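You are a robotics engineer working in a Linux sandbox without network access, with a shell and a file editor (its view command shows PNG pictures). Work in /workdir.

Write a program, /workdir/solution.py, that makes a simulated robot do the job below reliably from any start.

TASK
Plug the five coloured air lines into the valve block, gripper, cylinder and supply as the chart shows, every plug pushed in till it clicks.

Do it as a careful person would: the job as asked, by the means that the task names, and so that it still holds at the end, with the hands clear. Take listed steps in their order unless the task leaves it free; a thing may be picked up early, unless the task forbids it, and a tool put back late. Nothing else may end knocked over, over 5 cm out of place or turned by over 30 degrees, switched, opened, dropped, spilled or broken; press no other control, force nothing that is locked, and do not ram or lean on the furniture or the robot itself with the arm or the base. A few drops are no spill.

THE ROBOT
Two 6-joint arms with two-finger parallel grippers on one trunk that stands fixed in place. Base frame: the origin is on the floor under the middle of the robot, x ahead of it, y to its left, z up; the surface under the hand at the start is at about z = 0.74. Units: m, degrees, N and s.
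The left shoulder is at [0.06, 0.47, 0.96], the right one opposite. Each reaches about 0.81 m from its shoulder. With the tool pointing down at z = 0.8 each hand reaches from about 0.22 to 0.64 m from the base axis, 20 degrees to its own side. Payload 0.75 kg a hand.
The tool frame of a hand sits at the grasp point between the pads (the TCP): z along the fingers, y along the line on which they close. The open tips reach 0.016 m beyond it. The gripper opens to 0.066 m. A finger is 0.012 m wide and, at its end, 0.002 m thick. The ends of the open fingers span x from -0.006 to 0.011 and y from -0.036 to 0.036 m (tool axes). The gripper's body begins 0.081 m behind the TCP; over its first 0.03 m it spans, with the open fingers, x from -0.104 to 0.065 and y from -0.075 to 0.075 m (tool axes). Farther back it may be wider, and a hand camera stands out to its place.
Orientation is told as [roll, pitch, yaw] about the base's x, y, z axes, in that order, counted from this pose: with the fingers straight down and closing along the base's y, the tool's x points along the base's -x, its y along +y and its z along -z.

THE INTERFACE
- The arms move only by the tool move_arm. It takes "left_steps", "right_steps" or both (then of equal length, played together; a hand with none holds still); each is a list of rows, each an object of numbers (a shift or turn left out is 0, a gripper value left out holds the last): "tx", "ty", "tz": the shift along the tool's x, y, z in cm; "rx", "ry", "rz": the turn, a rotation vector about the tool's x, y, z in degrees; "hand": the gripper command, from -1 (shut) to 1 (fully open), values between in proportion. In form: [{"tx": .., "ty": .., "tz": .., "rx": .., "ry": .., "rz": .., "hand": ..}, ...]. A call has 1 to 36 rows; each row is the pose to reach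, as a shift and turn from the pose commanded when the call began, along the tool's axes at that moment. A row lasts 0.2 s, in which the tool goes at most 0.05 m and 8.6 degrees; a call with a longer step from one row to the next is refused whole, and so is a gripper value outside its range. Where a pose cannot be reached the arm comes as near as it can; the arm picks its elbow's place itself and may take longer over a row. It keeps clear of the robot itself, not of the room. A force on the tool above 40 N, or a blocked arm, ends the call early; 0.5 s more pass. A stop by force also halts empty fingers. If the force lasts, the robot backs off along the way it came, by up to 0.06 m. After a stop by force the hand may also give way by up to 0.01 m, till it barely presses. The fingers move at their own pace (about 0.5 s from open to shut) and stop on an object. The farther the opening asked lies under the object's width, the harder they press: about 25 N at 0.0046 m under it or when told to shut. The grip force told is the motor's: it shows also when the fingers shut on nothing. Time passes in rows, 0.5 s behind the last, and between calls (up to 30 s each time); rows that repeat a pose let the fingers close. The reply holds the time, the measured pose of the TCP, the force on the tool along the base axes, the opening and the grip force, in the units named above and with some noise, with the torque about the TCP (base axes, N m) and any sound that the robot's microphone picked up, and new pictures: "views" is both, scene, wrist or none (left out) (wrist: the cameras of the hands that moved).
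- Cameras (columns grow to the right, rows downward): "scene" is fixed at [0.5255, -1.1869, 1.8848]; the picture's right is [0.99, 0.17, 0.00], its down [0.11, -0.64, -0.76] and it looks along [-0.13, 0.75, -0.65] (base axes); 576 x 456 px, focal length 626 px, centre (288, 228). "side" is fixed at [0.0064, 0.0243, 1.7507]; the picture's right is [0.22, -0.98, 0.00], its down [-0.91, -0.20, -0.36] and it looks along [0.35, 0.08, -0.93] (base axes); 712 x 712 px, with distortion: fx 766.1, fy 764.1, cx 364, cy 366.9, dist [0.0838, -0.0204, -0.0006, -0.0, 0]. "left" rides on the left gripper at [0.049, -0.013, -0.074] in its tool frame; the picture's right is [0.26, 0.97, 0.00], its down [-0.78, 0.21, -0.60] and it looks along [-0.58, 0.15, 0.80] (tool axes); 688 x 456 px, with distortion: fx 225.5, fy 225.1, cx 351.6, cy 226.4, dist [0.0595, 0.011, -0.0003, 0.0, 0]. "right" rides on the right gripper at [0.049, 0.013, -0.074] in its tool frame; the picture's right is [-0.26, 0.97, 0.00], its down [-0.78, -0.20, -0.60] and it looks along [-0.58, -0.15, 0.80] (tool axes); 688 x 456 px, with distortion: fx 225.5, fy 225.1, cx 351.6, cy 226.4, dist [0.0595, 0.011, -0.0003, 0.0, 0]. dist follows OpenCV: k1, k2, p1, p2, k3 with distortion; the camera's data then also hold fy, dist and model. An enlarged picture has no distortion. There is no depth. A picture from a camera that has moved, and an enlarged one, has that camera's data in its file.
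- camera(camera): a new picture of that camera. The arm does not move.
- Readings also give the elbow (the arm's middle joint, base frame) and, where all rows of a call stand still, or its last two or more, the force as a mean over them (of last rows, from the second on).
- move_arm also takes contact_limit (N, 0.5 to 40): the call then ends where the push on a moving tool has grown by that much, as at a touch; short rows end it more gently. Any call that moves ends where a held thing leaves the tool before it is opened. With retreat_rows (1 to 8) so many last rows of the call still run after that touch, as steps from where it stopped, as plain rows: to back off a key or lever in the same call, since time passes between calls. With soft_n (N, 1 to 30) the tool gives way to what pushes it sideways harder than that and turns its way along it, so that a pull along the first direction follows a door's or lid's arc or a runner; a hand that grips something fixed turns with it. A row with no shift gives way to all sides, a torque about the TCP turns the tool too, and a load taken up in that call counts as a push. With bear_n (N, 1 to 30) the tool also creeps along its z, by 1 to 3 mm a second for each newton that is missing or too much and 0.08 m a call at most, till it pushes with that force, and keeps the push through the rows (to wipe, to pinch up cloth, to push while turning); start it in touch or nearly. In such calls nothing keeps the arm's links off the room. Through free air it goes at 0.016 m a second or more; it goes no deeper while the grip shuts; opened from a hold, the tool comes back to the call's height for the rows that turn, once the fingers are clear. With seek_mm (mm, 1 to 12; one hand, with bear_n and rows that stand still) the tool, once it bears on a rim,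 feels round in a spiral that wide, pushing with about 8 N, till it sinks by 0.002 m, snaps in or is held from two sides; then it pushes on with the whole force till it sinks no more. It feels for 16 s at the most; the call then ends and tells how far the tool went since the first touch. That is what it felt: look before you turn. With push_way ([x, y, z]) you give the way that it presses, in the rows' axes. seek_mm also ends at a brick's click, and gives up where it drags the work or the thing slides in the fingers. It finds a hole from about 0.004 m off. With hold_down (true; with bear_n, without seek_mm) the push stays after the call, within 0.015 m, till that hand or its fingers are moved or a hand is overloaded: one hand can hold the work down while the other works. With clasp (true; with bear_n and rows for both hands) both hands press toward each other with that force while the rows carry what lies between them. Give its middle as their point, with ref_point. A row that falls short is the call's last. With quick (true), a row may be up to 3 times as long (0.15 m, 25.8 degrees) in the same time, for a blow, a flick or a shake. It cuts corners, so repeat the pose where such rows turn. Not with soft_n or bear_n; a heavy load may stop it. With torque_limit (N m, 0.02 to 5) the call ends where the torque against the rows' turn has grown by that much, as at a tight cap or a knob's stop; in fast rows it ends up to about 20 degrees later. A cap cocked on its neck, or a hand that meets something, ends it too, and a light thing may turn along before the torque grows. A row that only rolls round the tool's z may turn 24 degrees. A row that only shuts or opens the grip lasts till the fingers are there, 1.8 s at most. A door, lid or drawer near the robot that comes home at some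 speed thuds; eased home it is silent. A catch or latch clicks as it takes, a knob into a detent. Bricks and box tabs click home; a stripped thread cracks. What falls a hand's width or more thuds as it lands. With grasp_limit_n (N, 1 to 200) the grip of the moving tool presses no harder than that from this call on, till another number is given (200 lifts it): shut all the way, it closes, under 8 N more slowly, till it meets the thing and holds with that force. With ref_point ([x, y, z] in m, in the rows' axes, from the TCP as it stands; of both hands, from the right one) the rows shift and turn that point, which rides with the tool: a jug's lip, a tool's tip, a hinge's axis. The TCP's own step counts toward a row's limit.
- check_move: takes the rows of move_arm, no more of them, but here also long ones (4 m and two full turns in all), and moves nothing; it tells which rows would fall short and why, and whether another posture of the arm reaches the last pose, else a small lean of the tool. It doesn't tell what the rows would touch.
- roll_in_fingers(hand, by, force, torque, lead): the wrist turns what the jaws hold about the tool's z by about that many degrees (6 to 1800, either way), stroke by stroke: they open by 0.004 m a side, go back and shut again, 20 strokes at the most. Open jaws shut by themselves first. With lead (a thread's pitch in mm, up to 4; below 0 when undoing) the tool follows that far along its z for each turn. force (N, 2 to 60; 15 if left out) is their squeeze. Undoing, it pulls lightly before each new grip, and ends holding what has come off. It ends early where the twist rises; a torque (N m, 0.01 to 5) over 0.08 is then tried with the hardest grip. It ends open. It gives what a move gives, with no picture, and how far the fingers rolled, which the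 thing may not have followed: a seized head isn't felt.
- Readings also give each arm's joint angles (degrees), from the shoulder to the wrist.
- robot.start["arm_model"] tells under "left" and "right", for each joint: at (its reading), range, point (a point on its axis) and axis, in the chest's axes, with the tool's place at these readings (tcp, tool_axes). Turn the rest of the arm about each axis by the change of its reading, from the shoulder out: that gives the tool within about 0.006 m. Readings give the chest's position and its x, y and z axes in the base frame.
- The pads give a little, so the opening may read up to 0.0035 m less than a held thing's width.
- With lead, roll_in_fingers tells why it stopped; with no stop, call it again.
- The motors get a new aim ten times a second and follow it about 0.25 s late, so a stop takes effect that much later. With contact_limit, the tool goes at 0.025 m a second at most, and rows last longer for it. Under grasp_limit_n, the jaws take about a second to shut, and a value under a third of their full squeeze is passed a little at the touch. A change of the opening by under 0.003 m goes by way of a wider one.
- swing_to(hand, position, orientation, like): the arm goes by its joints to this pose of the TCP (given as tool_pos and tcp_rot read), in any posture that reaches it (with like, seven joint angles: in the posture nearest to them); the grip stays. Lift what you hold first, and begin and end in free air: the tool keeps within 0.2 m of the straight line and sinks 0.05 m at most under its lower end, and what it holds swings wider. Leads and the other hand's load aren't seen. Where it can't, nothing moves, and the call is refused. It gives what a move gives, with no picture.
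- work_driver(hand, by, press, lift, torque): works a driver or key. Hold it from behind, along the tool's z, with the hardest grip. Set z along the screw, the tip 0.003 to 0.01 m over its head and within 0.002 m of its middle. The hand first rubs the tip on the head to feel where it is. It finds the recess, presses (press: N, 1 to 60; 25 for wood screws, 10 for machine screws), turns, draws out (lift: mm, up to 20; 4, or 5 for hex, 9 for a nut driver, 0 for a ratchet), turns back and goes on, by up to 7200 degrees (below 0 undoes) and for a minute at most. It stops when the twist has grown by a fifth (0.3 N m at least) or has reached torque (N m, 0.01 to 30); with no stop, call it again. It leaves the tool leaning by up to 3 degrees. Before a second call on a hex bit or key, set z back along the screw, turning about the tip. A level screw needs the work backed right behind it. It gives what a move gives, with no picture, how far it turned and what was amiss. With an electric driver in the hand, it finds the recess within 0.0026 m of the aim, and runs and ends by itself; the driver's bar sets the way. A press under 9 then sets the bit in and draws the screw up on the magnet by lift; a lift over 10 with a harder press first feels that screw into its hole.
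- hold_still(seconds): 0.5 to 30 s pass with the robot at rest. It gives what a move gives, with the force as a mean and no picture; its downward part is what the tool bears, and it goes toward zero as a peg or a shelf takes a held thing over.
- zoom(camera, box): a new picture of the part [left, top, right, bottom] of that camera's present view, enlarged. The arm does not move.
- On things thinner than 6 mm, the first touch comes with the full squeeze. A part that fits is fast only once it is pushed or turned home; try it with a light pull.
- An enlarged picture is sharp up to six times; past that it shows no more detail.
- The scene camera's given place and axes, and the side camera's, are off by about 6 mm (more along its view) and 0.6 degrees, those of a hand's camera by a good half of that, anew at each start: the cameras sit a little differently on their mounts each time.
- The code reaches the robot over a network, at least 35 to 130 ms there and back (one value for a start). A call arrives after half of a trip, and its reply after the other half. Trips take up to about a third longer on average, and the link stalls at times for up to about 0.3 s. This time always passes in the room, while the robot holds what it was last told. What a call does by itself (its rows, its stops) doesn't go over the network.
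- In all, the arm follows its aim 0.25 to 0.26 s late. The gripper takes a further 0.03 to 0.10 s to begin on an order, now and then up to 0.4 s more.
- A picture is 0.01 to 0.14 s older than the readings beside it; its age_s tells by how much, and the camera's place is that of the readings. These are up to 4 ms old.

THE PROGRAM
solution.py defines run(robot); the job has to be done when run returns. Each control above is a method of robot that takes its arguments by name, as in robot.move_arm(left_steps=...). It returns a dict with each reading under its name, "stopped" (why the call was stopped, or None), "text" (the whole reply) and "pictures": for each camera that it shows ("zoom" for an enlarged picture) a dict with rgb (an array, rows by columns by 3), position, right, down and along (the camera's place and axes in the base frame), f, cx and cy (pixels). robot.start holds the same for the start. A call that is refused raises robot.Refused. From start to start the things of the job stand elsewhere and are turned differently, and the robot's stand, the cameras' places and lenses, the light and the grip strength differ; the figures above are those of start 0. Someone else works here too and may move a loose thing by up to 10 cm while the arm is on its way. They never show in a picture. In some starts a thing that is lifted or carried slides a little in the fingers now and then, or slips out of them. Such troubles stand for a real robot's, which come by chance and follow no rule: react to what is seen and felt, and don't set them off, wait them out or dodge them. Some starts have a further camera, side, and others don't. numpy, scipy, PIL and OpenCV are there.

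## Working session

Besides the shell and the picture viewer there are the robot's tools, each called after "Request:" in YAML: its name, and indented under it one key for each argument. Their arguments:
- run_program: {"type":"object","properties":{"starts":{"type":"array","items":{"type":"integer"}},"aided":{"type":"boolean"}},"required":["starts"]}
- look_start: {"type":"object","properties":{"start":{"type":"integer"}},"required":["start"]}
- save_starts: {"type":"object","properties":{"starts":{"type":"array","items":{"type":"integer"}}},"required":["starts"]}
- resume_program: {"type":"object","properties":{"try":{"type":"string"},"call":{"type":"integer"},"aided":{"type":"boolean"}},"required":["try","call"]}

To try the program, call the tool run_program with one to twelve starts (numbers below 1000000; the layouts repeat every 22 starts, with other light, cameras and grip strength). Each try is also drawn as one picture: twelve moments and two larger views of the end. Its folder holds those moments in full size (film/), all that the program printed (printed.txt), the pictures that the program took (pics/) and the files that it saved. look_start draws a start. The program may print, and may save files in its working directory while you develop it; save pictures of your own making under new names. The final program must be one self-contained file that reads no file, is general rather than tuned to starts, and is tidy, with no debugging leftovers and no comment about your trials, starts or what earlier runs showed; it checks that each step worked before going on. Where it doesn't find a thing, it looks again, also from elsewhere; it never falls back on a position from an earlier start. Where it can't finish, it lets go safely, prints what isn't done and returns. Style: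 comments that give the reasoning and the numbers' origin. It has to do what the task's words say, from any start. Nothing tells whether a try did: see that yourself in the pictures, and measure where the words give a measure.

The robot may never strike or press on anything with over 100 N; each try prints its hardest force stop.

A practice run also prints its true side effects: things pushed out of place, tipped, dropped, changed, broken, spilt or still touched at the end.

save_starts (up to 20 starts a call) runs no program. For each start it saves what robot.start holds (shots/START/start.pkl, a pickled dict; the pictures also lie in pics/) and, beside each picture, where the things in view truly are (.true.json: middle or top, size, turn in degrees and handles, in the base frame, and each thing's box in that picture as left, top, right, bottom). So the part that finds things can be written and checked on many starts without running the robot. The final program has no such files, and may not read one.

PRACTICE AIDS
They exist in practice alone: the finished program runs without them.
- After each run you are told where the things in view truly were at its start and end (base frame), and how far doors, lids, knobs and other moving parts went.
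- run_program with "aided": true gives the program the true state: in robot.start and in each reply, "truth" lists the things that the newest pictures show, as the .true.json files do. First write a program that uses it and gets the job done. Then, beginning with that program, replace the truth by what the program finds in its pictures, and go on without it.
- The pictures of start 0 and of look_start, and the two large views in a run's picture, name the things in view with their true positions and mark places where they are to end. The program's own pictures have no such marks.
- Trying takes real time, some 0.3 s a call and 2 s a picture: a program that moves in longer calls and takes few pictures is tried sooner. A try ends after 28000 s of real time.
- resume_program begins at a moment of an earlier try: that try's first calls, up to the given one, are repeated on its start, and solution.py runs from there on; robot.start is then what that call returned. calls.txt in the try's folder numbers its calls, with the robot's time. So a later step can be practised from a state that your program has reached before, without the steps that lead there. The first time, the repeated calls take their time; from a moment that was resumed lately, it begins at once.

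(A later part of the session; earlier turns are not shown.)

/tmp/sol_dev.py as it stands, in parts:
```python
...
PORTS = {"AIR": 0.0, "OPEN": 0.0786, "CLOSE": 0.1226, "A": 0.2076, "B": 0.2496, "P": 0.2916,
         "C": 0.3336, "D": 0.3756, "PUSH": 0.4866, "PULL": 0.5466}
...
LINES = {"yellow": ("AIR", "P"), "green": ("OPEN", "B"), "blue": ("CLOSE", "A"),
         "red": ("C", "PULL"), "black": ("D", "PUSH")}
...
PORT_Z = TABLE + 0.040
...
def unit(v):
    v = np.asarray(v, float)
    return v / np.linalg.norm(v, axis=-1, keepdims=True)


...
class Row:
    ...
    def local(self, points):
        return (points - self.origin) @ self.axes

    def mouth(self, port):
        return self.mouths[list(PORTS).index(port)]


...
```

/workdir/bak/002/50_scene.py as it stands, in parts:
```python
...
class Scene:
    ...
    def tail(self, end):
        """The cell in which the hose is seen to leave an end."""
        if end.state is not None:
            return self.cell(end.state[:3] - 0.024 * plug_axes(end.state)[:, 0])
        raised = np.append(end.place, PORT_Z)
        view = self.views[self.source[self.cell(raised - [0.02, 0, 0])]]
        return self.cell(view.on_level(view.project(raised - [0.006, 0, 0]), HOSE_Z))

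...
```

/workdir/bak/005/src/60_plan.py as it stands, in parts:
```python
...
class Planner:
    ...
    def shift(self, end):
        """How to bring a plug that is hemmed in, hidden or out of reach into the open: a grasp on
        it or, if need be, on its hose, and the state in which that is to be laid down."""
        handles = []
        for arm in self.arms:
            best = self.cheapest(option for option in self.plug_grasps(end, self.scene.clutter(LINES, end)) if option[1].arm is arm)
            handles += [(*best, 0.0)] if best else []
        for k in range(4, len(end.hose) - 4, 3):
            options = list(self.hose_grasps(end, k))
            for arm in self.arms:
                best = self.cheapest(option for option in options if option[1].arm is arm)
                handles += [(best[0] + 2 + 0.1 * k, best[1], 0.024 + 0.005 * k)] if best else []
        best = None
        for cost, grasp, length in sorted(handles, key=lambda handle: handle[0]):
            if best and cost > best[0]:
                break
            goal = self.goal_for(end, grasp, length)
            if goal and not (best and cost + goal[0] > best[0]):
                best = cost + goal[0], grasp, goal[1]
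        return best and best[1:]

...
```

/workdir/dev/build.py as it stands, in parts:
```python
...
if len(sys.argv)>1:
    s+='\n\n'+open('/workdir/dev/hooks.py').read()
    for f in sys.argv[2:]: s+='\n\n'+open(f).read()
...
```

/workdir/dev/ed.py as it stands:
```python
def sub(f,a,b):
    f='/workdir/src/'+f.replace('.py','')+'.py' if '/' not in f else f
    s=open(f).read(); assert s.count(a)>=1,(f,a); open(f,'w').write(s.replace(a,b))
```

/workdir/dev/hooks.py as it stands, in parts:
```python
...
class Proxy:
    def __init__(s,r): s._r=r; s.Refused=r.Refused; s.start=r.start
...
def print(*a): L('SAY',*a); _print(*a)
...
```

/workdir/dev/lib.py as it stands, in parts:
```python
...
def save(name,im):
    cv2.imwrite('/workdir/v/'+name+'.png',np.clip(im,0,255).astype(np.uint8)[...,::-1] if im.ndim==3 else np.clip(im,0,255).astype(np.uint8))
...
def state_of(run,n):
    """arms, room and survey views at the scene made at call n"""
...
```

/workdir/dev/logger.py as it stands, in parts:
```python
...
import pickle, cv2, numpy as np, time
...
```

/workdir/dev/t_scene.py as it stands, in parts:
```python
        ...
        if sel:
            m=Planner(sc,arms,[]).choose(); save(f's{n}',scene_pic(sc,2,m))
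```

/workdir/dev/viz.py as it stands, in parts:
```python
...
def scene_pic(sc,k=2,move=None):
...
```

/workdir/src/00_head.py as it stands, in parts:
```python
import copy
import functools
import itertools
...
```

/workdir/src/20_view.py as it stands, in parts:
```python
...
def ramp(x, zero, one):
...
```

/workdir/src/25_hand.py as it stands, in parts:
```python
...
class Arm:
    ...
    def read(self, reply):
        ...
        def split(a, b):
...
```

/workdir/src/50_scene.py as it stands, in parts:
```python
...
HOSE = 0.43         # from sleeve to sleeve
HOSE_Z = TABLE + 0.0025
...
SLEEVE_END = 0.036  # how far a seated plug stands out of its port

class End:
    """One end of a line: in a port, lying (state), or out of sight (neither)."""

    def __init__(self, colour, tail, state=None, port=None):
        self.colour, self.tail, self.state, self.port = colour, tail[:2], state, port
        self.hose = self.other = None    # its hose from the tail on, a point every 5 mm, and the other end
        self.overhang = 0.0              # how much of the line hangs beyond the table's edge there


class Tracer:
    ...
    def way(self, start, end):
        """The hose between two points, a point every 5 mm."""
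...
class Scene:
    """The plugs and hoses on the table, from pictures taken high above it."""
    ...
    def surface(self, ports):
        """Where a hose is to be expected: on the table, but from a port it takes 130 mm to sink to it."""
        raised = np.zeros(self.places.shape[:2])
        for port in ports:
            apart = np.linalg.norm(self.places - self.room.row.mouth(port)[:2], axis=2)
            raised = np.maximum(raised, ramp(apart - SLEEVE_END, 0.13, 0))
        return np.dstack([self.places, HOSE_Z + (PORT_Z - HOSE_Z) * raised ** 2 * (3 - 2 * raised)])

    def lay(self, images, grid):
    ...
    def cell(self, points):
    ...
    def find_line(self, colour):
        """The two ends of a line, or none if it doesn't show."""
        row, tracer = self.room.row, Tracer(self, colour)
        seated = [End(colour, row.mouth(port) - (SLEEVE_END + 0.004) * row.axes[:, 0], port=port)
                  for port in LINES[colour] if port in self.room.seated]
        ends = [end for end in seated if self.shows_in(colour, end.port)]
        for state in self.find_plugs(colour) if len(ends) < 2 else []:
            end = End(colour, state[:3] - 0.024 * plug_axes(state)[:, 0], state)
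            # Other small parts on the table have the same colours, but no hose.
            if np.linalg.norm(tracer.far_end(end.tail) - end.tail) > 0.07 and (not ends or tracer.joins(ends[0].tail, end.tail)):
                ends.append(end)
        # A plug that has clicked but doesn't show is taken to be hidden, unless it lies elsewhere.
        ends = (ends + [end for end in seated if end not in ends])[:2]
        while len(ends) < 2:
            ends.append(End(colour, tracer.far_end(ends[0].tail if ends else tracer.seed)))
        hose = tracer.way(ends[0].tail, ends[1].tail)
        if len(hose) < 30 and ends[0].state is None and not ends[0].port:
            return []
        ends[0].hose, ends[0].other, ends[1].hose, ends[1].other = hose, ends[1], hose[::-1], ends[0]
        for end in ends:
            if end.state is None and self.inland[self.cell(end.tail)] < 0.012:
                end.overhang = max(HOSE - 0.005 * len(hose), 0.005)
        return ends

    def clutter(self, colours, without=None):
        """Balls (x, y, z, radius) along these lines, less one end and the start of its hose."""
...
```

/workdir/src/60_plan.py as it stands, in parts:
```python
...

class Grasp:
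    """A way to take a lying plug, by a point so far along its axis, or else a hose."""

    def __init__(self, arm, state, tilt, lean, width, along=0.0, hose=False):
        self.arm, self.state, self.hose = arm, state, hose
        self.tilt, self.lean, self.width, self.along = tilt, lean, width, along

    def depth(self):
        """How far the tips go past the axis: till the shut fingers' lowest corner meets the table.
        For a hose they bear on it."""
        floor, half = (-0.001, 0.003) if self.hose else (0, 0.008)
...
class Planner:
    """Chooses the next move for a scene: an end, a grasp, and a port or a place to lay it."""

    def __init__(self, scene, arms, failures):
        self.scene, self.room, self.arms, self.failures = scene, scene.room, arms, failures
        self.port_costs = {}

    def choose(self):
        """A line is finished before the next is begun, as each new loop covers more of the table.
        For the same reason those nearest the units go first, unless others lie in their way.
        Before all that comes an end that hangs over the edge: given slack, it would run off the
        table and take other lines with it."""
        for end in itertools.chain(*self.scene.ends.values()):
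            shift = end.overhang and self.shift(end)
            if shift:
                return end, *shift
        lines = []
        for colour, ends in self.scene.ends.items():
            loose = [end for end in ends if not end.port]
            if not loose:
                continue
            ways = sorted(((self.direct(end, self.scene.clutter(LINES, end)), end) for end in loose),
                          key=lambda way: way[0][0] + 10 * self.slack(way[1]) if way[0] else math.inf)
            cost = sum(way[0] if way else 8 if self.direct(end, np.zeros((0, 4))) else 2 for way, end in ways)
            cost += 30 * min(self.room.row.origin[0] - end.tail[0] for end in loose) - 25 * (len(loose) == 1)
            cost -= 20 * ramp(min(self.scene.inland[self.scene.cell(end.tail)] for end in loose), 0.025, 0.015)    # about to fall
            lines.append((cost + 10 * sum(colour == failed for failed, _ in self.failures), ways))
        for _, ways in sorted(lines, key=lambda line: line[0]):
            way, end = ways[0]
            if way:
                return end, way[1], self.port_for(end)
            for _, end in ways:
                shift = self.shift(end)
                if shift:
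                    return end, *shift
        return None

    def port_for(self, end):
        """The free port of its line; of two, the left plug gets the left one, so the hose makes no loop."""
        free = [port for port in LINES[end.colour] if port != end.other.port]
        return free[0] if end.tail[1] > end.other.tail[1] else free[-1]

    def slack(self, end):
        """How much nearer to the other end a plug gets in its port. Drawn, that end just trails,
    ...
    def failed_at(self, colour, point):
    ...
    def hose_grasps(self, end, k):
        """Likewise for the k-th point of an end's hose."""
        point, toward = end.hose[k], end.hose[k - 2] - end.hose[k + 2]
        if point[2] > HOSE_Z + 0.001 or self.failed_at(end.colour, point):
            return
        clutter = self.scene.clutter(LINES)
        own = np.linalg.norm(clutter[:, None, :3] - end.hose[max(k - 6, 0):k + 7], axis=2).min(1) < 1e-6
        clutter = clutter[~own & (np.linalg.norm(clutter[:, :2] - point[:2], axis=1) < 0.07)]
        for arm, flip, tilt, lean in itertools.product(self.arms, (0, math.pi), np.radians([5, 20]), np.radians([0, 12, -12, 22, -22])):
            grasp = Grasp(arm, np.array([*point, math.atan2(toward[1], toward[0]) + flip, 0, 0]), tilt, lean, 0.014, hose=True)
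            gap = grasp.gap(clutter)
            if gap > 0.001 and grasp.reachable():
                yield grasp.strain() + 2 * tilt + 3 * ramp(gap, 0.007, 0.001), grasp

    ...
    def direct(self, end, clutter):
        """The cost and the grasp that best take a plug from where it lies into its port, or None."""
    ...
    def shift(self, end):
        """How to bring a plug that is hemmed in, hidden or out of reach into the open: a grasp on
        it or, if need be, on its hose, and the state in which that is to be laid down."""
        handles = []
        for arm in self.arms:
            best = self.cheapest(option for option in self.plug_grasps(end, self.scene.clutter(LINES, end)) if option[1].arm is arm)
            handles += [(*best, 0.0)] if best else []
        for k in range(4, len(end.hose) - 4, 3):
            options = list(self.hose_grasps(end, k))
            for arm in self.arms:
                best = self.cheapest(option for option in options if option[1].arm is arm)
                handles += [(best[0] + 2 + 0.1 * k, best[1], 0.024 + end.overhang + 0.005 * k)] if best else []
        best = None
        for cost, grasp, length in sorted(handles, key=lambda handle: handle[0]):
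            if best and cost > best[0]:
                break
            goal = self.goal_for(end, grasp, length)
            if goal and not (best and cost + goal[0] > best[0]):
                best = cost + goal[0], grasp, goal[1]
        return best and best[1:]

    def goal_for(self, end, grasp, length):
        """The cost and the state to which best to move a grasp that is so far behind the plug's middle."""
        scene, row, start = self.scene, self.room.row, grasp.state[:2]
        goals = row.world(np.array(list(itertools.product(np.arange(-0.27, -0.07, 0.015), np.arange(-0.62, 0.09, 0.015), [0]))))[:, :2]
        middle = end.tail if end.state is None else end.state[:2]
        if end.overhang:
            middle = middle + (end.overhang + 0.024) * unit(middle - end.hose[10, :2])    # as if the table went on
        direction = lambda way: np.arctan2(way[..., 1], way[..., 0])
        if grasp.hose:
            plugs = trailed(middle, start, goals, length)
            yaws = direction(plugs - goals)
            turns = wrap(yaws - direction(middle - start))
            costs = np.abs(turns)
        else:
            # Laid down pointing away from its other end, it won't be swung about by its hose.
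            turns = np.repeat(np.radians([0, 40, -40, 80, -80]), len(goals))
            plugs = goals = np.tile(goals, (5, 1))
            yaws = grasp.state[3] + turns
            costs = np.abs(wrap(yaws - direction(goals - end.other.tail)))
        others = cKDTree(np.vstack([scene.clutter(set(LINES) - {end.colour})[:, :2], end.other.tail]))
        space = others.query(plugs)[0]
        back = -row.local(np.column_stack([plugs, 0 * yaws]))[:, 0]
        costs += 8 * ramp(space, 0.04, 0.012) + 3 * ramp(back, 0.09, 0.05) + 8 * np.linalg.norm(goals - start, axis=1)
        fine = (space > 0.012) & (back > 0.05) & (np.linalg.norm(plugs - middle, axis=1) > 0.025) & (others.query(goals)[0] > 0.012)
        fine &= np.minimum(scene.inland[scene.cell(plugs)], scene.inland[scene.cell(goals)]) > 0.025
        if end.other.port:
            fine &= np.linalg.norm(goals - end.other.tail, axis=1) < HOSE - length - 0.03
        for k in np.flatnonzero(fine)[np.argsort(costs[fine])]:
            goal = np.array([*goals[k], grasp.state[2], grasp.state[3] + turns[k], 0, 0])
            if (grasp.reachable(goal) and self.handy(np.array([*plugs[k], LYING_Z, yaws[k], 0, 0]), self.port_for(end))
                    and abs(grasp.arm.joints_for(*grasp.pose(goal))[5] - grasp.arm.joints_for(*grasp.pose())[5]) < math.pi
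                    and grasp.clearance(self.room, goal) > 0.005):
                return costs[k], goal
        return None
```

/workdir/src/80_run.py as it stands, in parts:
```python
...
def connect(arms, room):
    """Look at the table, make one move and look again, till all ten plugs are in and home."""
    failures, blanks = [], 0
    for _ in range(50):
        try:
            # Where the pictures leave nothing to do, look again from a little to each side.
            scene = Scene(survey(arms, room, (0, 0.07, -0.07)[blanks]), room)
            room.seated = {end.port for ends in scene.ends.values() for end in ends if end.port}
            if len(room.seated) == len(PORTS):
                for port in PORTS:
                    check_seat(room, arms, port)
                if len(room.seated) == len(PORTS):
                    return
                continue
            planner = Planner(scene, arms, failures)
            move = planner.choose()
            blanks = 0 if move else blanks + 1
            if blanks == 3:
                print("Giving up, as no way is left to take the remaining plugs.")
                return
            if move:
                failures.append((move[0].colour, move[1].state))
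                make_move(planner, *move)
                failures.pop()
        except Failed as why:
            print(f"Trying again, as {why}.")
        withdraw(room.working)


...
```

View /workdir/v/a.png

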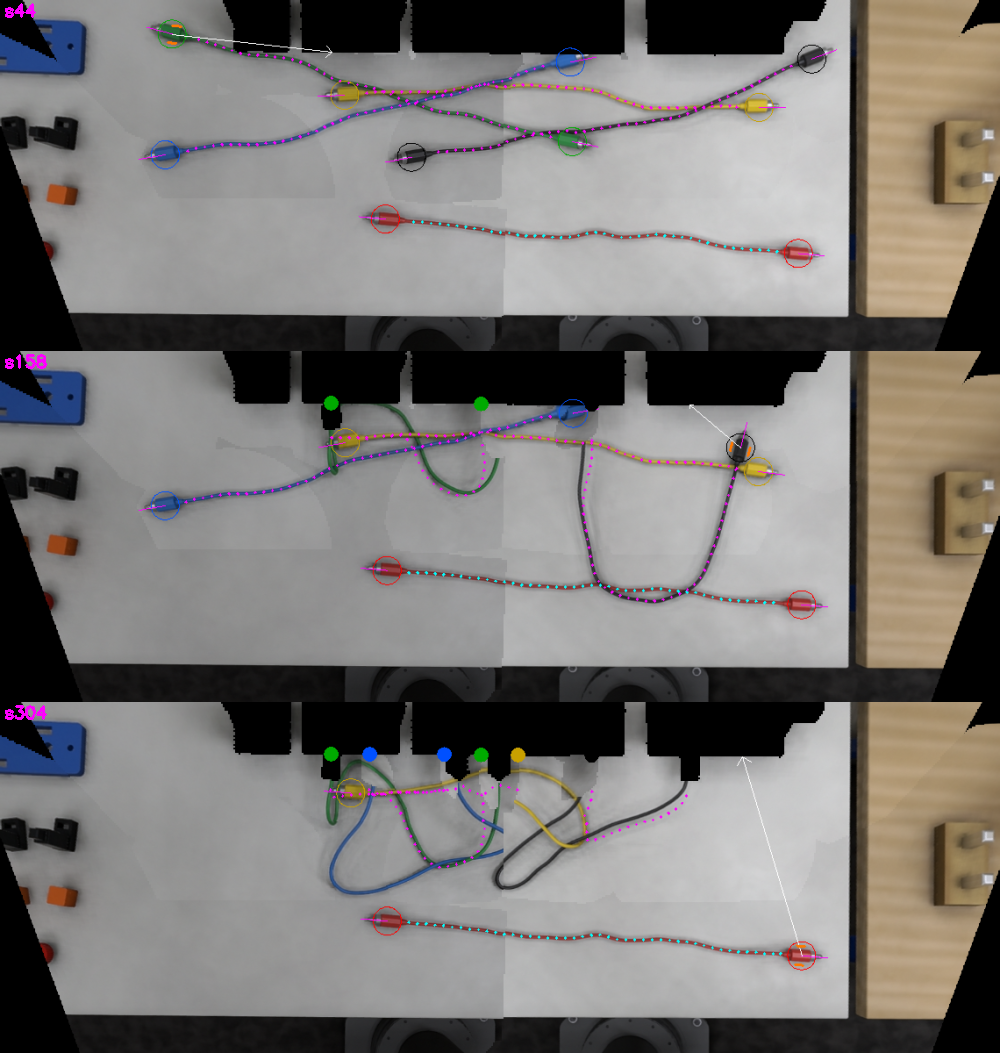

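```bash
cd /workdir/dev && cat ed.py && cat hooks.py | head -150; cat layouts.py | head -30
```

```text
def sub(f,a,b):
    f='/workdir/src/'+f.replace('.py','')+'.py' if '/' not in f else f
    s=open(f).read(); assert s.count(a)>=1,(f,a); open(f,'w').write(s.replace(a,b))
# ---------------------------------------------------------------- dev hooks
import os,sys,pickle,time,traceback
exec(open('/workdir/dev/viz.py').read())
class D: n=0; t=0; truth={}; log=None; last=None; looks=[]; fits=[]; k=0; arms=[]; room=None
def L(*a):
    D.log.write(f'[{D.n:3d} {D.t:5.0f}] '+' '.join(np.array2string(np.asarray(x),precision=1,suppress_small=True,max_line_width=200) if isinstance(x,np.ndarray) else f'{x:.2f}' if isinstance(x,float) else str(x) for x in a)+'\n'); D.log.flush()
def J(name,im):
    D.k+=1; cv2.imwrite(f'dbg/{D.n:03d}_{name}.jpg',np.clip(im,0,255).astype(np.uint8)[...,::-1],[cv2.IMWRITE_JPEG_QUALITY,88])
class Proxy:
    def __init__(s,r): s._r=r; s.Refused=r.Refused; s.start=r.start
    def __getattr__(s,name):
        fn=getattr(s._r,name)
        def call(**kw):
            r=fn(**kw); D.n+=1; D.t=r.get('time_s',D.t); D.last=r
            if 'truth' in r: D.truth=r['truth']
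            if r.get('stopped'): L('STOP',r['stopped'])
            if r.get('heard'): L('heard',r['heard'])
            return r
        return call
def hook(owner,name,after=None,before=None):
    fn=owner[name] if isinstance(owner,dict) else getattr(owner,name)
    def w(*a,**k):
        if before: before(*a,**k)
        r=fn(*a,**k)
        if after:
            try: after(r,*a,**k)
            except Exception: L('hook error',traceback.format_exc())
        return r
    if isinstance(owner,dict): owner[name]=w
    else: setattr(owner,name,w)
GL=globals()
def near_truth(colour,p):
    c=[np.array(t['centre']) for t in D.truth if t['name']==colour+' hose plug']
    return min(c,key=lambda c:np.linalg.norm(c-p)) if c else p*np.nan
def _look(v,arm,box):
    v.n=D.n; D.view=v
    with open('looks.pkl','ab') as f: pickle.dump(dict(n=D.n,side=arm.side,joints=v.joints,width=arm.width,place=v.place,axes=v.axes,tool=v.tool,f=v.f,centre=v.centre,box=box,truth=[t for t in D.truth if 'plug' in t['name']]),f)
hook(Arm,'look',_look)
def _fit(r,*a): D.fit=r; D.fits=D.fits[-20:]+[r]
hook(GL,'fit_outline',_fit)
def _pn(r,*a): D.pn=r
hook(GL,'port_near',_pn)
def _pl(r,*a): D.pl=r
hook(GL,'plug_near',_pl)
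def _adj(r,row,S): D.adj=r[1],[len(s) for s in S.values()]
hook(GL,'adjust',_adj)
def dump(name='state'):
    pickle.dump(dict(row=D.room.row.state,seated=set(D.room.seated),arms=[{k:v for k,v in a.__dict__.items() if k not in('robot','chain')} for a in D.arms]),open(f'dbg/{D.n:03d}_{name}.pkl','wb'))
def _cal(r,arms,room):
    D.arms=arms; D.room=room; L('calibrated',room.row.state*1e3,'rms',D.adj[0]*1e3,D.adj[1])
hook(GL,'calibrate',_cal)
def _scene(r,sc,views,room):
    D.scene=sc; dump()
    L('scene',[v.n for v in views],' '.join(f"{c[:3]}:{''.join(('S' if sc.shows_in(c,e.port) else 's') if e.port else 'L' if e.state is not None else 'H' if e.overhang else '?' for e in E)}{len(E[0].hose)*5 if E else 0}" for c,E in sc.ends.items()))
    J('scene',scene_pic(sc)); D.t0=time.process_time()
hook(Scene,'__init__',_scene)
def _choose(m,pl):
    if not m: L('NO MOVE'); return
    end,g,goal=m; J('scene',scene_pic(pl.scene,2,m))
    L('MOVE',end.colour,'hose' if g.hose else 'plug',g.arm.side,D.room.row.local(g.state[:3])[:2]*1e3,round(math.degrees(wrap(g.state[3]))),'t/l',np.degrees([g.tilt,g.lean]),'w/a',np.array([g.width,g.along])*1e3,'->',goal if isinstance(goal,str) else D.room.row.local(goal[:3])[:2]*1e3,'cpu',time.process_time()-D.t0)
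hook(Planner,'choose',_choose)
def _grip(r,arm,w,*a): L('  grip',w*1e3,'->',arm.width*1e3,'tip z',(arm.pose()[0]+arm.pose()[1]@TIP)[2]*1e3-740,'F',arm.force)
hook(Arm,'grip',_grip)
def _hover(x,arm,colour,state):
    L(' hover like',float(D.pl[1]),'share',float(max(f[1] for f in D.fits[-3:])),'moved',(x[:3]-state[:3])*1e3,np.degrees(x[3:]-state[3:]),'vs truth',(x[:3]-near_truth(colour,x[:3]))*1e3)
    J('hover',draw(D.view,plug_parts(x)))
hook(GL,'look_at_plug',_hover)
def _hose(x,arm,colour,state):
    L(' hose moved',(x[:3]-state[:3])*1e3,np.degrees(x[3]-state[3]))
    J('hose',draw(D.view,plug_parts(x,[turned([(-.01,.0025),(.01,.0025)],12)])))
hook(GL,'look_at_hose',_hose)
def _hold(r,hold,colour):
    v=hold.view; c=hold.parts(v.tool,hold.state,(np.zeros((1,3)),))[0][0]
    L(' hold share',float(D.fit[1]),hold.state[:3]*1e3,np.degrees(hold.state[3:]),'vs truth',(c-near_truth(colour,c))*1e3)
    J('hold',draw(v,hold.parts(v.tool,hold.state,(BODY,SLEEVE,*STEEL))))
hook(GL,'look_at_hold',_hold)
def _port(m,room,hold,colour,port):
    v=D.view; L(' port',port,'fit',D.pn[1],None if m is None else (m-room.row.mouth(port))*1e3)
    im=draw(v,hold.parts(v.tool,hold.state,(BODY,SLEEVE,*STEEL)))
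    c=m if m is not None else room.row.mouth(port)
    J('hold',draw(v,[c+np.c_[np.zeros(24),circle(r,24)] for r in(0.0038,0.008)],im,(0,255,255)))
hook(GL,'look_at_port',_port)
def _seat(r,room,arm,colour,port):
    m=room.row.mouth(port); t=near_truth(colour,m)
    L(' seat',port,'share',float(max(f[1] for f in D.fits[-6:])),'port',float(D.pn[1]),None if r is None else (round(r[1]*1e3,1),np.round(np.degrees(r[0][3:])).tolist(),np.round((D.view.on_level(D.pn[0],PORT_Z)-m)*1e3,1).tolist()),'truth x',t[0]*1e3)
    if r is not None:
        c=D.view.on_level(D.pn[0],PORT_Z)
        J('seat',draw(D.view,[c+np.c_[np.zeros(24),circle(0.0072,24)]],draw(D.view,plug_parts(r[0])),(0,255,255)))
hook(GL,'look_at_seat',_seat)
def _push0(arm,p,R,way): D.push=arm,p,R,way; L(' push from',(arm.pose()[0]-p)*1e3,np.degrees(turn_vector(arm.pose()[1]@R.T)))
def _push(ok,arm,p,R,way): D.push=None; L(' pushed',ok)
D.push=None
hook(GL,'push_home',_push,_push0)
def _cmd(r,arm,aims,width=None,**k):
    if D.push: L('   at',(arm.pose()[0]-D.push[1])*1e3,'F',arm.force,'w',arm.width*1e3)
hook(Arm,'command',_cmd)
def _settle(left,arm,p,R,*a,**k): L('  settle',(arm.pose()[0]-p)*1e3,'F',arm.force)
hook(Arm,'settle',_settle)
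_print=print
def print(*a): L('SAY',*a); _print(*a)
_run=run
def run(robot):
    os.makedirs('dbg',exist_ok=True); D.log=open('log.txt','w'); D.n=0; D.t=0; t=time.time()
    try: _run(Proxy(robot))
    except BaseException: L('CRASH',traceback.format_exc()); raise
    finally: L('end; real',time.time()-t,'cpu',time.process_time(),'MB',__import__('resource').getrusage(0).ru_maxrss//1024,'began',time.strftime('%H:%M',time.gmtime(t)))
from lib import *
def layout(s):
    P={}
    chart=None
    for f in glob.glob(f'/workdir/shots/{s}/pics/*.true.json'):
        for t in json.load(open(f))['things']:
            if t['name'].endswith('hose plug'): P.setdefault(t['name'].split()[0],set()).add(tuple(t['centre'][:2]))
            if 'air line chart' in t['name']: chart=t['centre']
    return P,chart
if __name__=='__main__':
    COL=dict(red=(220,30,30),green=(20,150,40),blue=(30,80,220),yellow=(220,180,0),black=(0,0,0))
    ims=[]
    for s in range(22):
        P,ch=layout(s)
        st=pickle.load(open(f'/workdir/shots/{s}/start.pkl','rb'))
        v=View(st['pictures']['side']) if 'side' in st['pictures'] else None
        print(s,ch,{c[:3]:[(round(x*1e3),round(y*1e3)) for x,y in sorted(p,key=lambda q:-q[1])] for c,p in P.items()})
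```

```bash
cd /workdir/dev && cat > /tmp/e1.py <<'EOF'
from ed import sub
sub('50_scene','''        self.overhang = 0.0              # how much of the line hangs beyond the table's edge there
''','''        self.missing = 0.0               # how much more hose there is where it goes out of sight
        self.overhangs = False           # whether that is at the table's edge
''')
sub('50_scene','''class End:''','''def hose_height(from_port):
    """From a plug in its port a hose takes 130 mm to sink to the table."""
    raised = ramp(from_port, 0.13, 0)
    return HOSE_Z + (PORT_Z - HOSE_Z) * raised ** 2 * (3 - 2 * raised)


class End:''')
sub('50_scene','''        """Where a hose is to be expected: on the table, but from a port it takes 130 mm to sink to it."""
        raised = np.zeros(self.places.shape[:2])
        for port in ports:
            apart = np.linalg.norm(self.places - self.room.row.mouth(port)[:2], axis=2)
            raised = np.maximum(raised, ramp(apart - SLEEVE_END, 0.13, 0))
        return np.dstack([self.places, HOSE_Z + (PORT_Z - HOSE_Z) * raised ** 2 * (3 - 2 * raised)])
''','''        """Where a hose is to be expected if it comes straight out of these ports."""
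        apart = np.ones(self.places.shape[:2])
        for port in ports:
            apart = np.minimum(apart, np.linalg.norm(self.places - self.room.row.mouth(port)[:2], axis=2))
        return np.dstack([self.places, hose_height(apart - SLEEVE_END)])
''')
sub('50_scene','''        ends[0].hose, ends[0].other, ends[1].hose, ends[1].other = hose, ends[1], hose[::-1], ends[0]
        for end in ends:
            if end.state is None and self.inland[self.cell(end.tail)] < 0.012:
                end.overhang = max(HOSE - 0.005 * len(hose), 0.005)
        return ends
''','''        # A hose that curls back lies lower than the map took it to, so its points move on along their rays.
        walked = 0.005 * np.arange(len(hose))
        heights = hose_height(np.minimum(walked if ends[0].port else 1, walked[::-1] if ends[1].port else 1))
        rays = hose - np.array([view.place for view in self.views])[self.sources[colour][self.cell(hose)]]
        hose = hose + rays * ((heights - hose[:, 2]) / rays[:, 2])[:, None]
        ends[0].hose, ends[0].other, ends[1].hose, ends[1].other = hose, ends[1], hose[::-1], ends[0]
        for end in ends:
            if end.state is None and not end.port:
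                end.tail, end.missing = end.hose[0, :2], max(HOSE - walked[-1], 0)
                end.overhangs = self.inland[self.cell(end.tail)] < 0.012
        return ends
''')
sub('60_plan','''    def __init__(self, scene, arms, failures):
        self.scene, self.room, self.arms, self.failures = scene, scene.room, arms, failures
        self.port_costs = {}

    def choose(self):
        """A line is finished before the next is begun, as each new loop covers more of the table.
        For the same reason those nearest the units go first, unless others lie in their way.
        Before all that comes an end that hangs over the edge: given slack, it would run off the
        table and take other lines with it."""
        for end in itertools.chain(*self.scene.ends.values()):
            shift = end.overhang and self.shift(end)
            if shift:
                return end, *shift
        lines = []
''','''    def __init__(self, scene, arms, failures, moves):
        self.scene, self.room, self.arms = scene, scene.room, arms
        self.failures, self.moves = failures, moves    # (colour, place) of failed grasps; moves made per colour
        self.port_costs = {}

    def choose(self):
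        return self.rescue() or self.advance()

    def back(self, points):
        """How far these points are before the mouths."""
        return (self.room.row.origin[:2] - points[..., :2]) @ self.room.row.axes[:2, 0]

    def rescue(self):
        """First of all, fetch in an end that hangs over the edge: given slack, it would run off
        the table and take other lines with it. Then those that lie where plugs are to stand over
        them: the fingers need 35 mm beside a plug, which stands 40 mm out of its port."""
        loose = [end for end in itertools.chain(*self.scene.ends.values()) if not end.port]
        for end in sorted(loose, key=lambda end: (not end.overhangs, self.back(end.place))):
            cramped = self.back(end.place) < 0.075 and np.abs(self.room.row.mouths[:, 1] - end.place[1]).min() < 0.055
            if end.overhangs or cramped and not end.other.port and self.moves[end.colour] < 4:
                shift = self.shift(end)
                if shift:
                    return end, *shift
        return None

    def advance(self):
        """A line is finished before the next is begun, as each new loop covers more of the table.
        For the same reason those nearest the units go first, unless others lie in their way."""
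        lines = []
''')
sub('60_plan','''30 * min(self.room.row.origin[0] - end.tail[0] for end in loose)''','''30 * min(self.back(end.tail) for end in loose)''')
sub('60_plan','''0.024 + end.overhang + 0.005 * k)''','''0.024 + 0.005 * k)''')
sub('60_plan','''        middle = end.tail if end.state is None else end.state[:2]
        if end.overhang:
            middle = middle + (end.overhang + 0.024) * unit(middle - end.hose[10, :2])    # as if the table went on
''','''        middle, tether = end.place, HOSE - length - end.missing
        if end.overhangs:    # as if the table went on
            middle, length = middle + (end.missing + 0.024) * unit(middle - end.hose[10, :2]), length + end.missing
''')
sub('60_plan','''        back = -row.local(np.column_stack([plugs, 0 * yaws]))[:, 0]
        costs += 8 * ramp(space, 0.04, 0.012) + 3 * ramp(back, 0.09, 0.05) + 8 * np.linalg.norm(goals - start, axis=1)
        fine = (space > 0.012) & (back > 0.05) & (np.linalg.norm(plugs - middle, axis=1) > 0.025) & (others.query(goals)[0] > 0.012)
''','''        back = self.back(plugs)
        costs += 8 * ramp(space, 0.04, 0.012) + 12 * ramp(back, 0.105, 0.025) + 8 * np.linalg.norm(goals - start, axis=1)
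        fine = (space > 0.012) & (np.linalg.norm(plugs - middle, axis=1) > 0.025) & (others.query(goals)[0] > 0.012)
        fine &= back > min(self.back(middle) + 0.015, 0.08)
''')
sub('60_plan','''axis=1) < HOSE - length - 0.03''','''axis=1) < tether - 0.03''')
sub('60_plan','''        if point[2] > HOSE_Z + 0.001 or self.failed_at(end.colour, point):''','''        if point[2] > HOSE_Z + 0.001 or self.failed_at(end.colour, point):''')
sub('50_scene','''        self.overhangs = False           # whether that is at the table's edge
''','''        self.overhangs = False           # whether that is at the table's edge

    @property
    def place(self):
        return self.tail if self.state is None else self.state[:2]
''')
sub('80_run','''    failures, blanks = [], 0''','''    failures, moves, blanks = [], collections.Counter(), 0''')
sub('80_run','''Planner(scene, arms, failures)''','''Planner(scene, arms, failures, moves)''')
sub('80_run','''                failures.append((move[0].colour, move[1].state))
''','''                moves[move[0].colour] += 1
                failures.append((move[0].colour, move[1].state))
''')
sub('00_head','import copy\n','import collections\nimport copy\n')
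for f in ('/workdir/dev/hooks.py','/workdir/dev/t_scene.py'):
    sub(f,'e.overhang ','e.overhangs ')
sub('/workdir/dev/t_scene.py','Planner(sc,arms,[])','Planner(sc,arms,[],collections.Counter())')
EOF
python3 /tmp/e1.py 2>&1 || PYTHONPATH=. python3 /tmp/e1.py; grep -n "overhang\b" ../src/*.py *.py | head; grep -n "def ramp" -A4 ../src/20_view.py; ls ../runs | tr '\n' ' '
```

```text
Traceback (most recent call last):
  File "/tmp/e1.py", line 1, in <module>
    from ed import sub
ModuleNotFoundError: No module named 'ed'
47:def ramp(x, zero, one):
48-    return np.clip((x - zero) / (one - zero), 0, 1)
49-
50-
51-def hue_near(rgb, hue, width):
003_start0 004_start0 006_start0 007_start0 008_start0 009_start1 009_start10 009_start13 009_start16 009_start19 009_start8 010_start0 011_start11 011_start2 011_start3 011_start5 012_start5 013_start11 013_start2 013_start3 013_start5 014_start0 014_start1 014_start11 014_start2 014_start3 014_start4 014_start6 014_start7 015_start0 016_start0 017_start0 018_start7 019_start2 020_start11 021_start11 022_start22 022_start23 022_start27 022_start31 022_start32 022_start36 022_start38 022_start43 023_start34 023_start35 023_start37 023_start39 023_start40 023_start41 023_start42 023_start60 
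```

```bash
cd /workdir/dev && cat > t_first.py <<'EOF'
from lib import *
import time
def show(pl,m):
    if not m: return 'NO MOVE'
    e,g,goal=m; row=pl.room.row
    return f"{e.colour} end{np.round(row.local(np.array([*e.place,0]))[:2]*1e3)} {'hose' if g.hose else 'plug'} {g.arm.side} {np.round(row.local(g.state[:3])[:2]*1e3)} t/l {np.round(np.degrees([g.tilt,g.lean]))} -> {goal if isinstance(goal,str) else np.round(row.local(goal[:3])[:2]*1e3)}"
for run in sys.argv[1:]:
    run,_,sel=run.partition(':')
    ns=[int(l[1:].split()[0]) for l in open(f'/workdir/runs/{run}/log.txt') if ' scene ' in l]
    for n in map(int,sel.split(',')) if sel else ns[:1]:
        arms,room,views=state_of(run,n); sc=Scene(views,room); t=time.time(); pl=Planner(sc,arms,[],collections.Counter()); m=pl.choose()
        cr=[e.colour[:3]+str(round(1e3*pl.back(e.place))) for E in sc.ends.values() for e in E if not e.port and pl.back(e.place)<0.075 and np.abs(room.row.mouths[:,1]-e.place[1]).min()<0.055]
        print(run,n,cr,show(pl,m),f'{time.time()-t:.0f}s',flush=True); save(f's{run[4:]}_{n}',scene_pic(sc,2,m))
EOF
python3 t_first.py 023_start35:44,110,141,341 023_start41:44,158,304 023_start{34,37,39,40,42,60} 022_start{22,23,27,31,32,36,43} 014_start{2,3,4,6,7,11}
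```

```text
023_start35 44 ['yel57', 'yel10', 'gre60', 'bla8'] black end[  -8. -569.] hose right [ -18. -494.] t/l [  5. -22.] -> [-150. -320.] 0s
023_start35 110 ['yel55', 'yel9', 'bla11'] yellow end[  -9. -110.] hose left [ -14. -172.] t/l [  5. -22.] -> [-225. -320.] 0s
023_start35 141 ['yel9', 'bla11'] black end[ -11. -566.] hose right [ -32. -479.] t/l [ 5. 12.] -> [-165. -350.] 0s
023_start35 341 ['yel33'] NO MOVE 0s
023_start41 44 ['yel49', 'yel61', 'blu10'] blue end[ -10. -351.] plug left [ -10. -351.] t/l [20. 28.] -> [-120. -425.] 0s
023_start41 158 ['yel45', 'blu10', 'bla48'] blue end[ -10. -354.] plug left [ -10. -354.] t/l [20. 28.] -> [-105. -320.] 0s
023_start41 304 ['yel44'] red end[-227. -616.] plug right [-227. -616.] t/l [20.  0.] -> PULL 0s
023_start34 44 ['gre28', 'gre9'] green end[ -9. -70.] hose left [ -23. -173.] t/l [ 5. 12.] -> [-225. -260.] 0s
023_start37 44 ['yel4', 'gre35', 'gre5'] yellow end[  -4. -412.] hose left [ -53. -288.] t/l [ 5. 12.] -> [-255. -200.] 0s
023_start39 44 ['gre2', 'blu62', 'bla37', 'bla63'] green end[-2. 45.] hose left [-14. -48.] t/l [ 5. 22.] -> [-255. -215.] 1s
023_start40 44 ['yel57', 'gre10', 'bla40'] green end[-10. -96.] hose left [ -23. -244.] t/l [  5. -22.] -> [-255. -335.] 0s
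023_start42 44 [] green end[-102.   47.] plug left [-102.   47.] t/l [20.  0.] -> OPEN 1s
023_start60 44 ['gre27', 'bla30', 'bla54'] blue end[-299. -276.] hose left [-282. -267.] t/l [5. 0.] -> [-135. -200.] 0s
022_start22 44 ['yel54', 'gre62', 'gre10', 'bla52'] green end[ -10. -465.] plug right [ -10. -465.] t/l [20. 28.] -> [-105. -395.] 0s
022_start23 44 ['blu9', 'bla23'] blue end[  -9. -410.] plug right [  -9. -410.] t/l [12. 28.] -> [-210. -275.] 1s
022_start27 44 ['yel53', 'yel68'] yellow end[ -53. -567.] plug right [ -53. -567.] t/l [20. 10.] -> [-105. -590.] 0s
022_start31 44 ['yel59', 'yel25', 'blu58', 'bla60'] yellow end[ -25. -115.] plug left [ -25. -115.] t/l [ 20. -20.] -> [-165. -260.] 0s
022_start32 44 ['yel60', 'gre17', 'bla31', 'bla45'] green end[-17. -87.] hose left [ -63. -213.] t/l [  5. -12.] -> [-210. -365.] 1s
022_start36 44 ['gre36'] green end[ -36. -405.] plug right [ -36. -405.] t/l [20. 20.] -> [-105. -410.] 0s
022_start43 53 ['yel21', 'yel66', 'gre21'] green end[ -21. -600.] plug right [ -21. -600.] t/l [20. 20.] -> [-105. -605.] 0s
014_start2 44 ['yel46', 'gre56'] yellow end[-46. -74.] plug left [-46. -74.] t/l [ 20. -10.] -> [-165.  -35.] 0s
014_start3 44 ['yel42', 'gre63', 'bla56'] yellow end[ -42. -376.] plug right [ -42. -376.] t/l [20. 20.] -> [-150. -290.] 0s
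014_start4 44 ['yel72', 'bla31'] black end[ -31. -146.] plug left [ -31. -146.] t/l [ 12. -10.] -> [-135. -140.] 0s
014_start6 44 ['yel46', 'gre33', 'gre23'] green end[-23. -86.] plug left [-23. -86.] t/l [ 20. -28.] -> [-180. -185.] 0s
014_start7 44 ['bla44', 'bla38'] black end[-38. -48.] plug left [-38. -48.] t/l [ 20. -20.] -> [-135. -155.] 0s
014_start11 52 ['yel56', 'gre44', 'bla11'] black end[ -11. -450.] plug right [ -11. -450.] t/l [20. 28.] -> [-150. -380.] 0s
```

```bash
cd /workdir/dev && python3 - <<'EOF'
import re
from ed import sub
s=open('/workdir/src/60_plan.py').read()
a=s.index('    def choose(self):'); b=s.index('    def port_for(self, end):')
s=s[:a]+'''    def choose(self):
        """A line is finished before the next is begun, as each new loop covers more of the table.
        For the same reason those nearest the units go first, unless others lie in their way.

        Before that, ends are fetched into the open that could only get worse off: one that hangs
        over the edge would run off the table and take other lines with it, and one that is too
        near the units to be taken would be walled in by the plugs in their ports."""
        move = self.first_shift(end for end in self.loose if end.overhangs or self.cramped(end) and not self.direct(end, NOTHING))
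        if move:
            return move
        lines = []
        for colour in dict.fromkeys(end.colour for end in self.loose):
            ends = [end for end in self.loose if end.colour == colour]
            ways = sorted(((self.direct(end, self.scene.clutter(LINES, end)), end) for end in ends),
                          key=lambda way: way[0][0] + 10 * self.slack(way[1]) - 3 * self.cramped(way[1]) if way[0] else math.inf)
            cost = sum(way[0] if way else 8 if self.direct(end, NOTHING) else 2 for way, end in ways)
            cost += 30 * min(self.back(end.tail) for end in ends) - 25 * (len(ends) == 1)
            cost += 4 * sum(self.cramped(end, LINES[colour]) for end in self.loose if end not in ends)
            cost -= 20 * ramp(min(self.scene.inland[self.scene.cell(end.tail)] for end in ends), 0.025, 0.015)    # about to fall
            lines.append((cost + 10 * sum(colour == failed for failed, _ in self.failures), ways))
        for _, ways in sorted(lines, key=lambda line: line[0]):
            way, end = ways[0]
            if way:
                port = self.port_for(end)
                endangered = (other for other in self.loose if other is not end and self.cramped(other, PORTS if other is end.other else [port]))
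                return self.first_shift(endangered) or (end, way[1], port)
            move = self.first_shift((end for _, end in ways), math.inf)
            if move:
                return move
        return None

    def first_shift(self, ends, patience=6):
        """A move that shifts one of these ends, unless its line has had so many moves already."""
        for end in ends:
            shift = self.moves[end.colour] < patience and self.shift(end)
            if shift:
                return end, *shift
        return None

    def back(self, points):
        """How far these points are before the mouths."""
        return (self.room.row.origin[:2] - points[..., :2]) @ self.room.row.axes[:2, 0]

    def cramped(self, end, ports=PORTS):
        """Whether a plug in one of these ports would leave the fingers no room round a loose one."""
        return self.back(end.place) < 0.075 and any(abs(self.room.row.mouth(port)[1] - end.place[1]) < 0.055 for port in ports)

'''+s[b:]
open('/workdir/src/60_plan.py','w').write(s)
sub('60_plan','''        self.port_costs = {}
''','''        self.loose = sorted((end for ends in scene.ends.values() for end in ends if not end.port),
                            key=lambda end: (not end.overhangs, self.back(end.place)))
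        self.port_costs = {}
''')
sub('60_plan','''

class Grasp:''','''NOTHING = np.zeros((0, 4))    # as clutter


class Grasp:''')
sub('60_plan','''12 * ramp(back, 0.105, 0.025) + 8 * np.linalg.norm(goals - start, axis=1)
''','''5 * ramp(back, 0.09, 0.025) + 8 * np.linalg.norm(goals - start, axis=1)
        inland = np.minimum(scene.inland[scene.cell(plugs)], scene.inland[scene.cell(goals)])
        costs += 2 * ramp(inland, 0.09, 0.025)
''')
sub('60_plan','''        fine &= back > min(self.back(middle) + 0.015, 0.08)
        fine &= np.minimum(scene.inland[scene.cell(plugs)], scene.inland[scene.cell(goals)]) > 0.025
''','''        fine &= (back > min(self.back(middle) + 0.015, 0.08)) & (inland > 0.025)
''')
EOF
sed -n 1,8p ../src/60_plan.py; python3 t_first.py 023_start35:44,110,141,341 023_start41:44,158,304 023_start{34,37,39,40,42,60} 022_start{22,23,27,31,32,36,43} 014_start{2,3,4,6,7,11}
```

```text
HOVER = 0.045       # how far over a grasp the hand takes a last look
LET_GO = 0.024      # the opening that frees a plug
SEATED = -0.0135    # a seated plug's middle, from the mouth: its nipple is 9 mm deep
STAND_OFF = np.array([-0.075, 0, 0.028])    # from the mouth to where a plug is carried, over the other hoses
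NOTHING = np.zeros((0, 4))    # as clutter


023_start35 44 ['yel57', 'yel10', 'gre60', 'bla8'] black end[  -8. -569.] hose right [ -18. -494.] t/l [  5. -22.] -> [-150. -320.] 0s
023_start35 110 ['yel55', 'yel9', 'bla11'] yellow end[  -9. -110.] hose left [ -14. -172.] t/l [  5. -22.] -> [-150. -125.] 0s
023_start35 141 ['yel9', 'bla11'] yellow end[  -9. -290.] hose right [ -47. -332.] t/l [20.  0.] -> [-135. -290.] 0s
023_start35 341 ['yel33'] NO MOVE 0s
023_start41 44 ['yel49', 'yel61', 'blu10'] yellow end[ -61. -567.] plug right [ -61. -567.] t/l [20. 10.] -> [ -90. -560.] 1s
023_start41 158 ['yel45', 'blu10', 'bla48'] black end[ -48. -545.] plug right [ -48. -545.] t/l [20.  0.] -> PUSH 1s
023_start41 304 ['yel44'] red end[-227. -616.] plug right [-227. -616.] t/l [20.  0.] -> PULL 1s
023_start34 44 ['gre28', 'gre9'] green end[ -9. -70.] hose left [ -23. -173.] t/l [ 5. 12.] -> [-225. -260.] 1s
023_start37 44 ['yel4', 'gre35', 'gre5'] yellow end[  -4. -412.] hose left [ -53. -288.] t/l [ 5. 12.] -> [-225.  -35.] 0s
023_start39 44 ['gre2', 'blu62', 'bla37', 'bla63'] green end[-2. 45.] hose left [-14. -48.] t/l [ 5. 22.] -> [-165.  -65.] 1s
023_start40 44 ['yel57', 'gre10', 'bla40'] green end[-10. -96.] hose left [ -23. -244.] t/l [  5. -22.] -> [-255. -335.] 1s
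023_start42 44 [] green end[-102.   47.] plug left [-102.   47.] t/l [20.  0.] -> OPEN 1s
023_start60 44 ['gre27', 'bla30', 'bla54'] blue end[-299. -276.] hose left [-282. -267.] t/l [5. 0.] -> [-135. -200.] 0s
022_start22 44 ['yel54', 'gre62', 'gre10', 'bla52'] green end[ -10. -465.] plug right [ -10. -465.] t/l [20. 28.] -> [-105. -395.] 0s
022_start23 44 ['blu9', 'bla23'] green end[-121.  -38.] plug left [-121.  -38.] t/l [20.  0.] -> OPEN 1s
022_start27 44 ['yel53', 'yel68'] yellow end[ -53. -567.] plug right [ -53. -567.] t/l [20. 10.] -> [ -90. -560.] 2s
022_start31 44 ['yel59', 'yel25', 'blu58', 'bla60'] yellow end[ -59. -589.] plug right [ -59. -589.] t/l [20. 10.] -> [-180. -575.] 1s
022_start32 44 ['yel60', 'gre17', 'bla31', 'bla45'] yellow end[ -60. -443.] plug right [ -60. -443.] t/l [12.  0.] -> P 1s
022_start36 44 ['gre36'] green end[ -36. -405.] plug right [ -36. -405.] t/l [20. 20.] -> B 1s
022_start43 53 ['yel21', 'yel66', 'gre21'] yellow end[-21. -73.] plug left [-21. -73.] t/l [ 12. -20.] -> [-90. -65.] 2s
014_start2 44 ['yel46', 'gre56'] yellow end[-46. -74.] plug left [-46. -74.] t/l [ 20. -10.] -> AIR 1s
014_start3 44 ['yel42', 'gre63', 'bla56'] black end[-56. -81.] plug left [-56. -81.] t/l [ 12. -10.] -> [-150. -140.] 0s
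014_start4 44 ['yel72', 'bla31'] yellow end[ -72. -385.] plug right [ -72. -385.] t/l [12. 10.] -> P 1s
014_start6 44 ['yel46', 'gre33', 'gre23'] yellow end[ -46. -435.] plug right [ -46. -435.] t/l [28. 20.] -> P 1s
014_start7 44 ['bla44', 'bla38'] black end[-38. -48.] plug left [-38. -48.] t/l [ 20. -20.] -> [-135. -155.] 0s
014_start11 52 ['yel56', 'gre44', 'bla11'] green end[-44. -12.] plug left [-44. -12.] t/l [ 20. -20.] -> OPEN 1s
```

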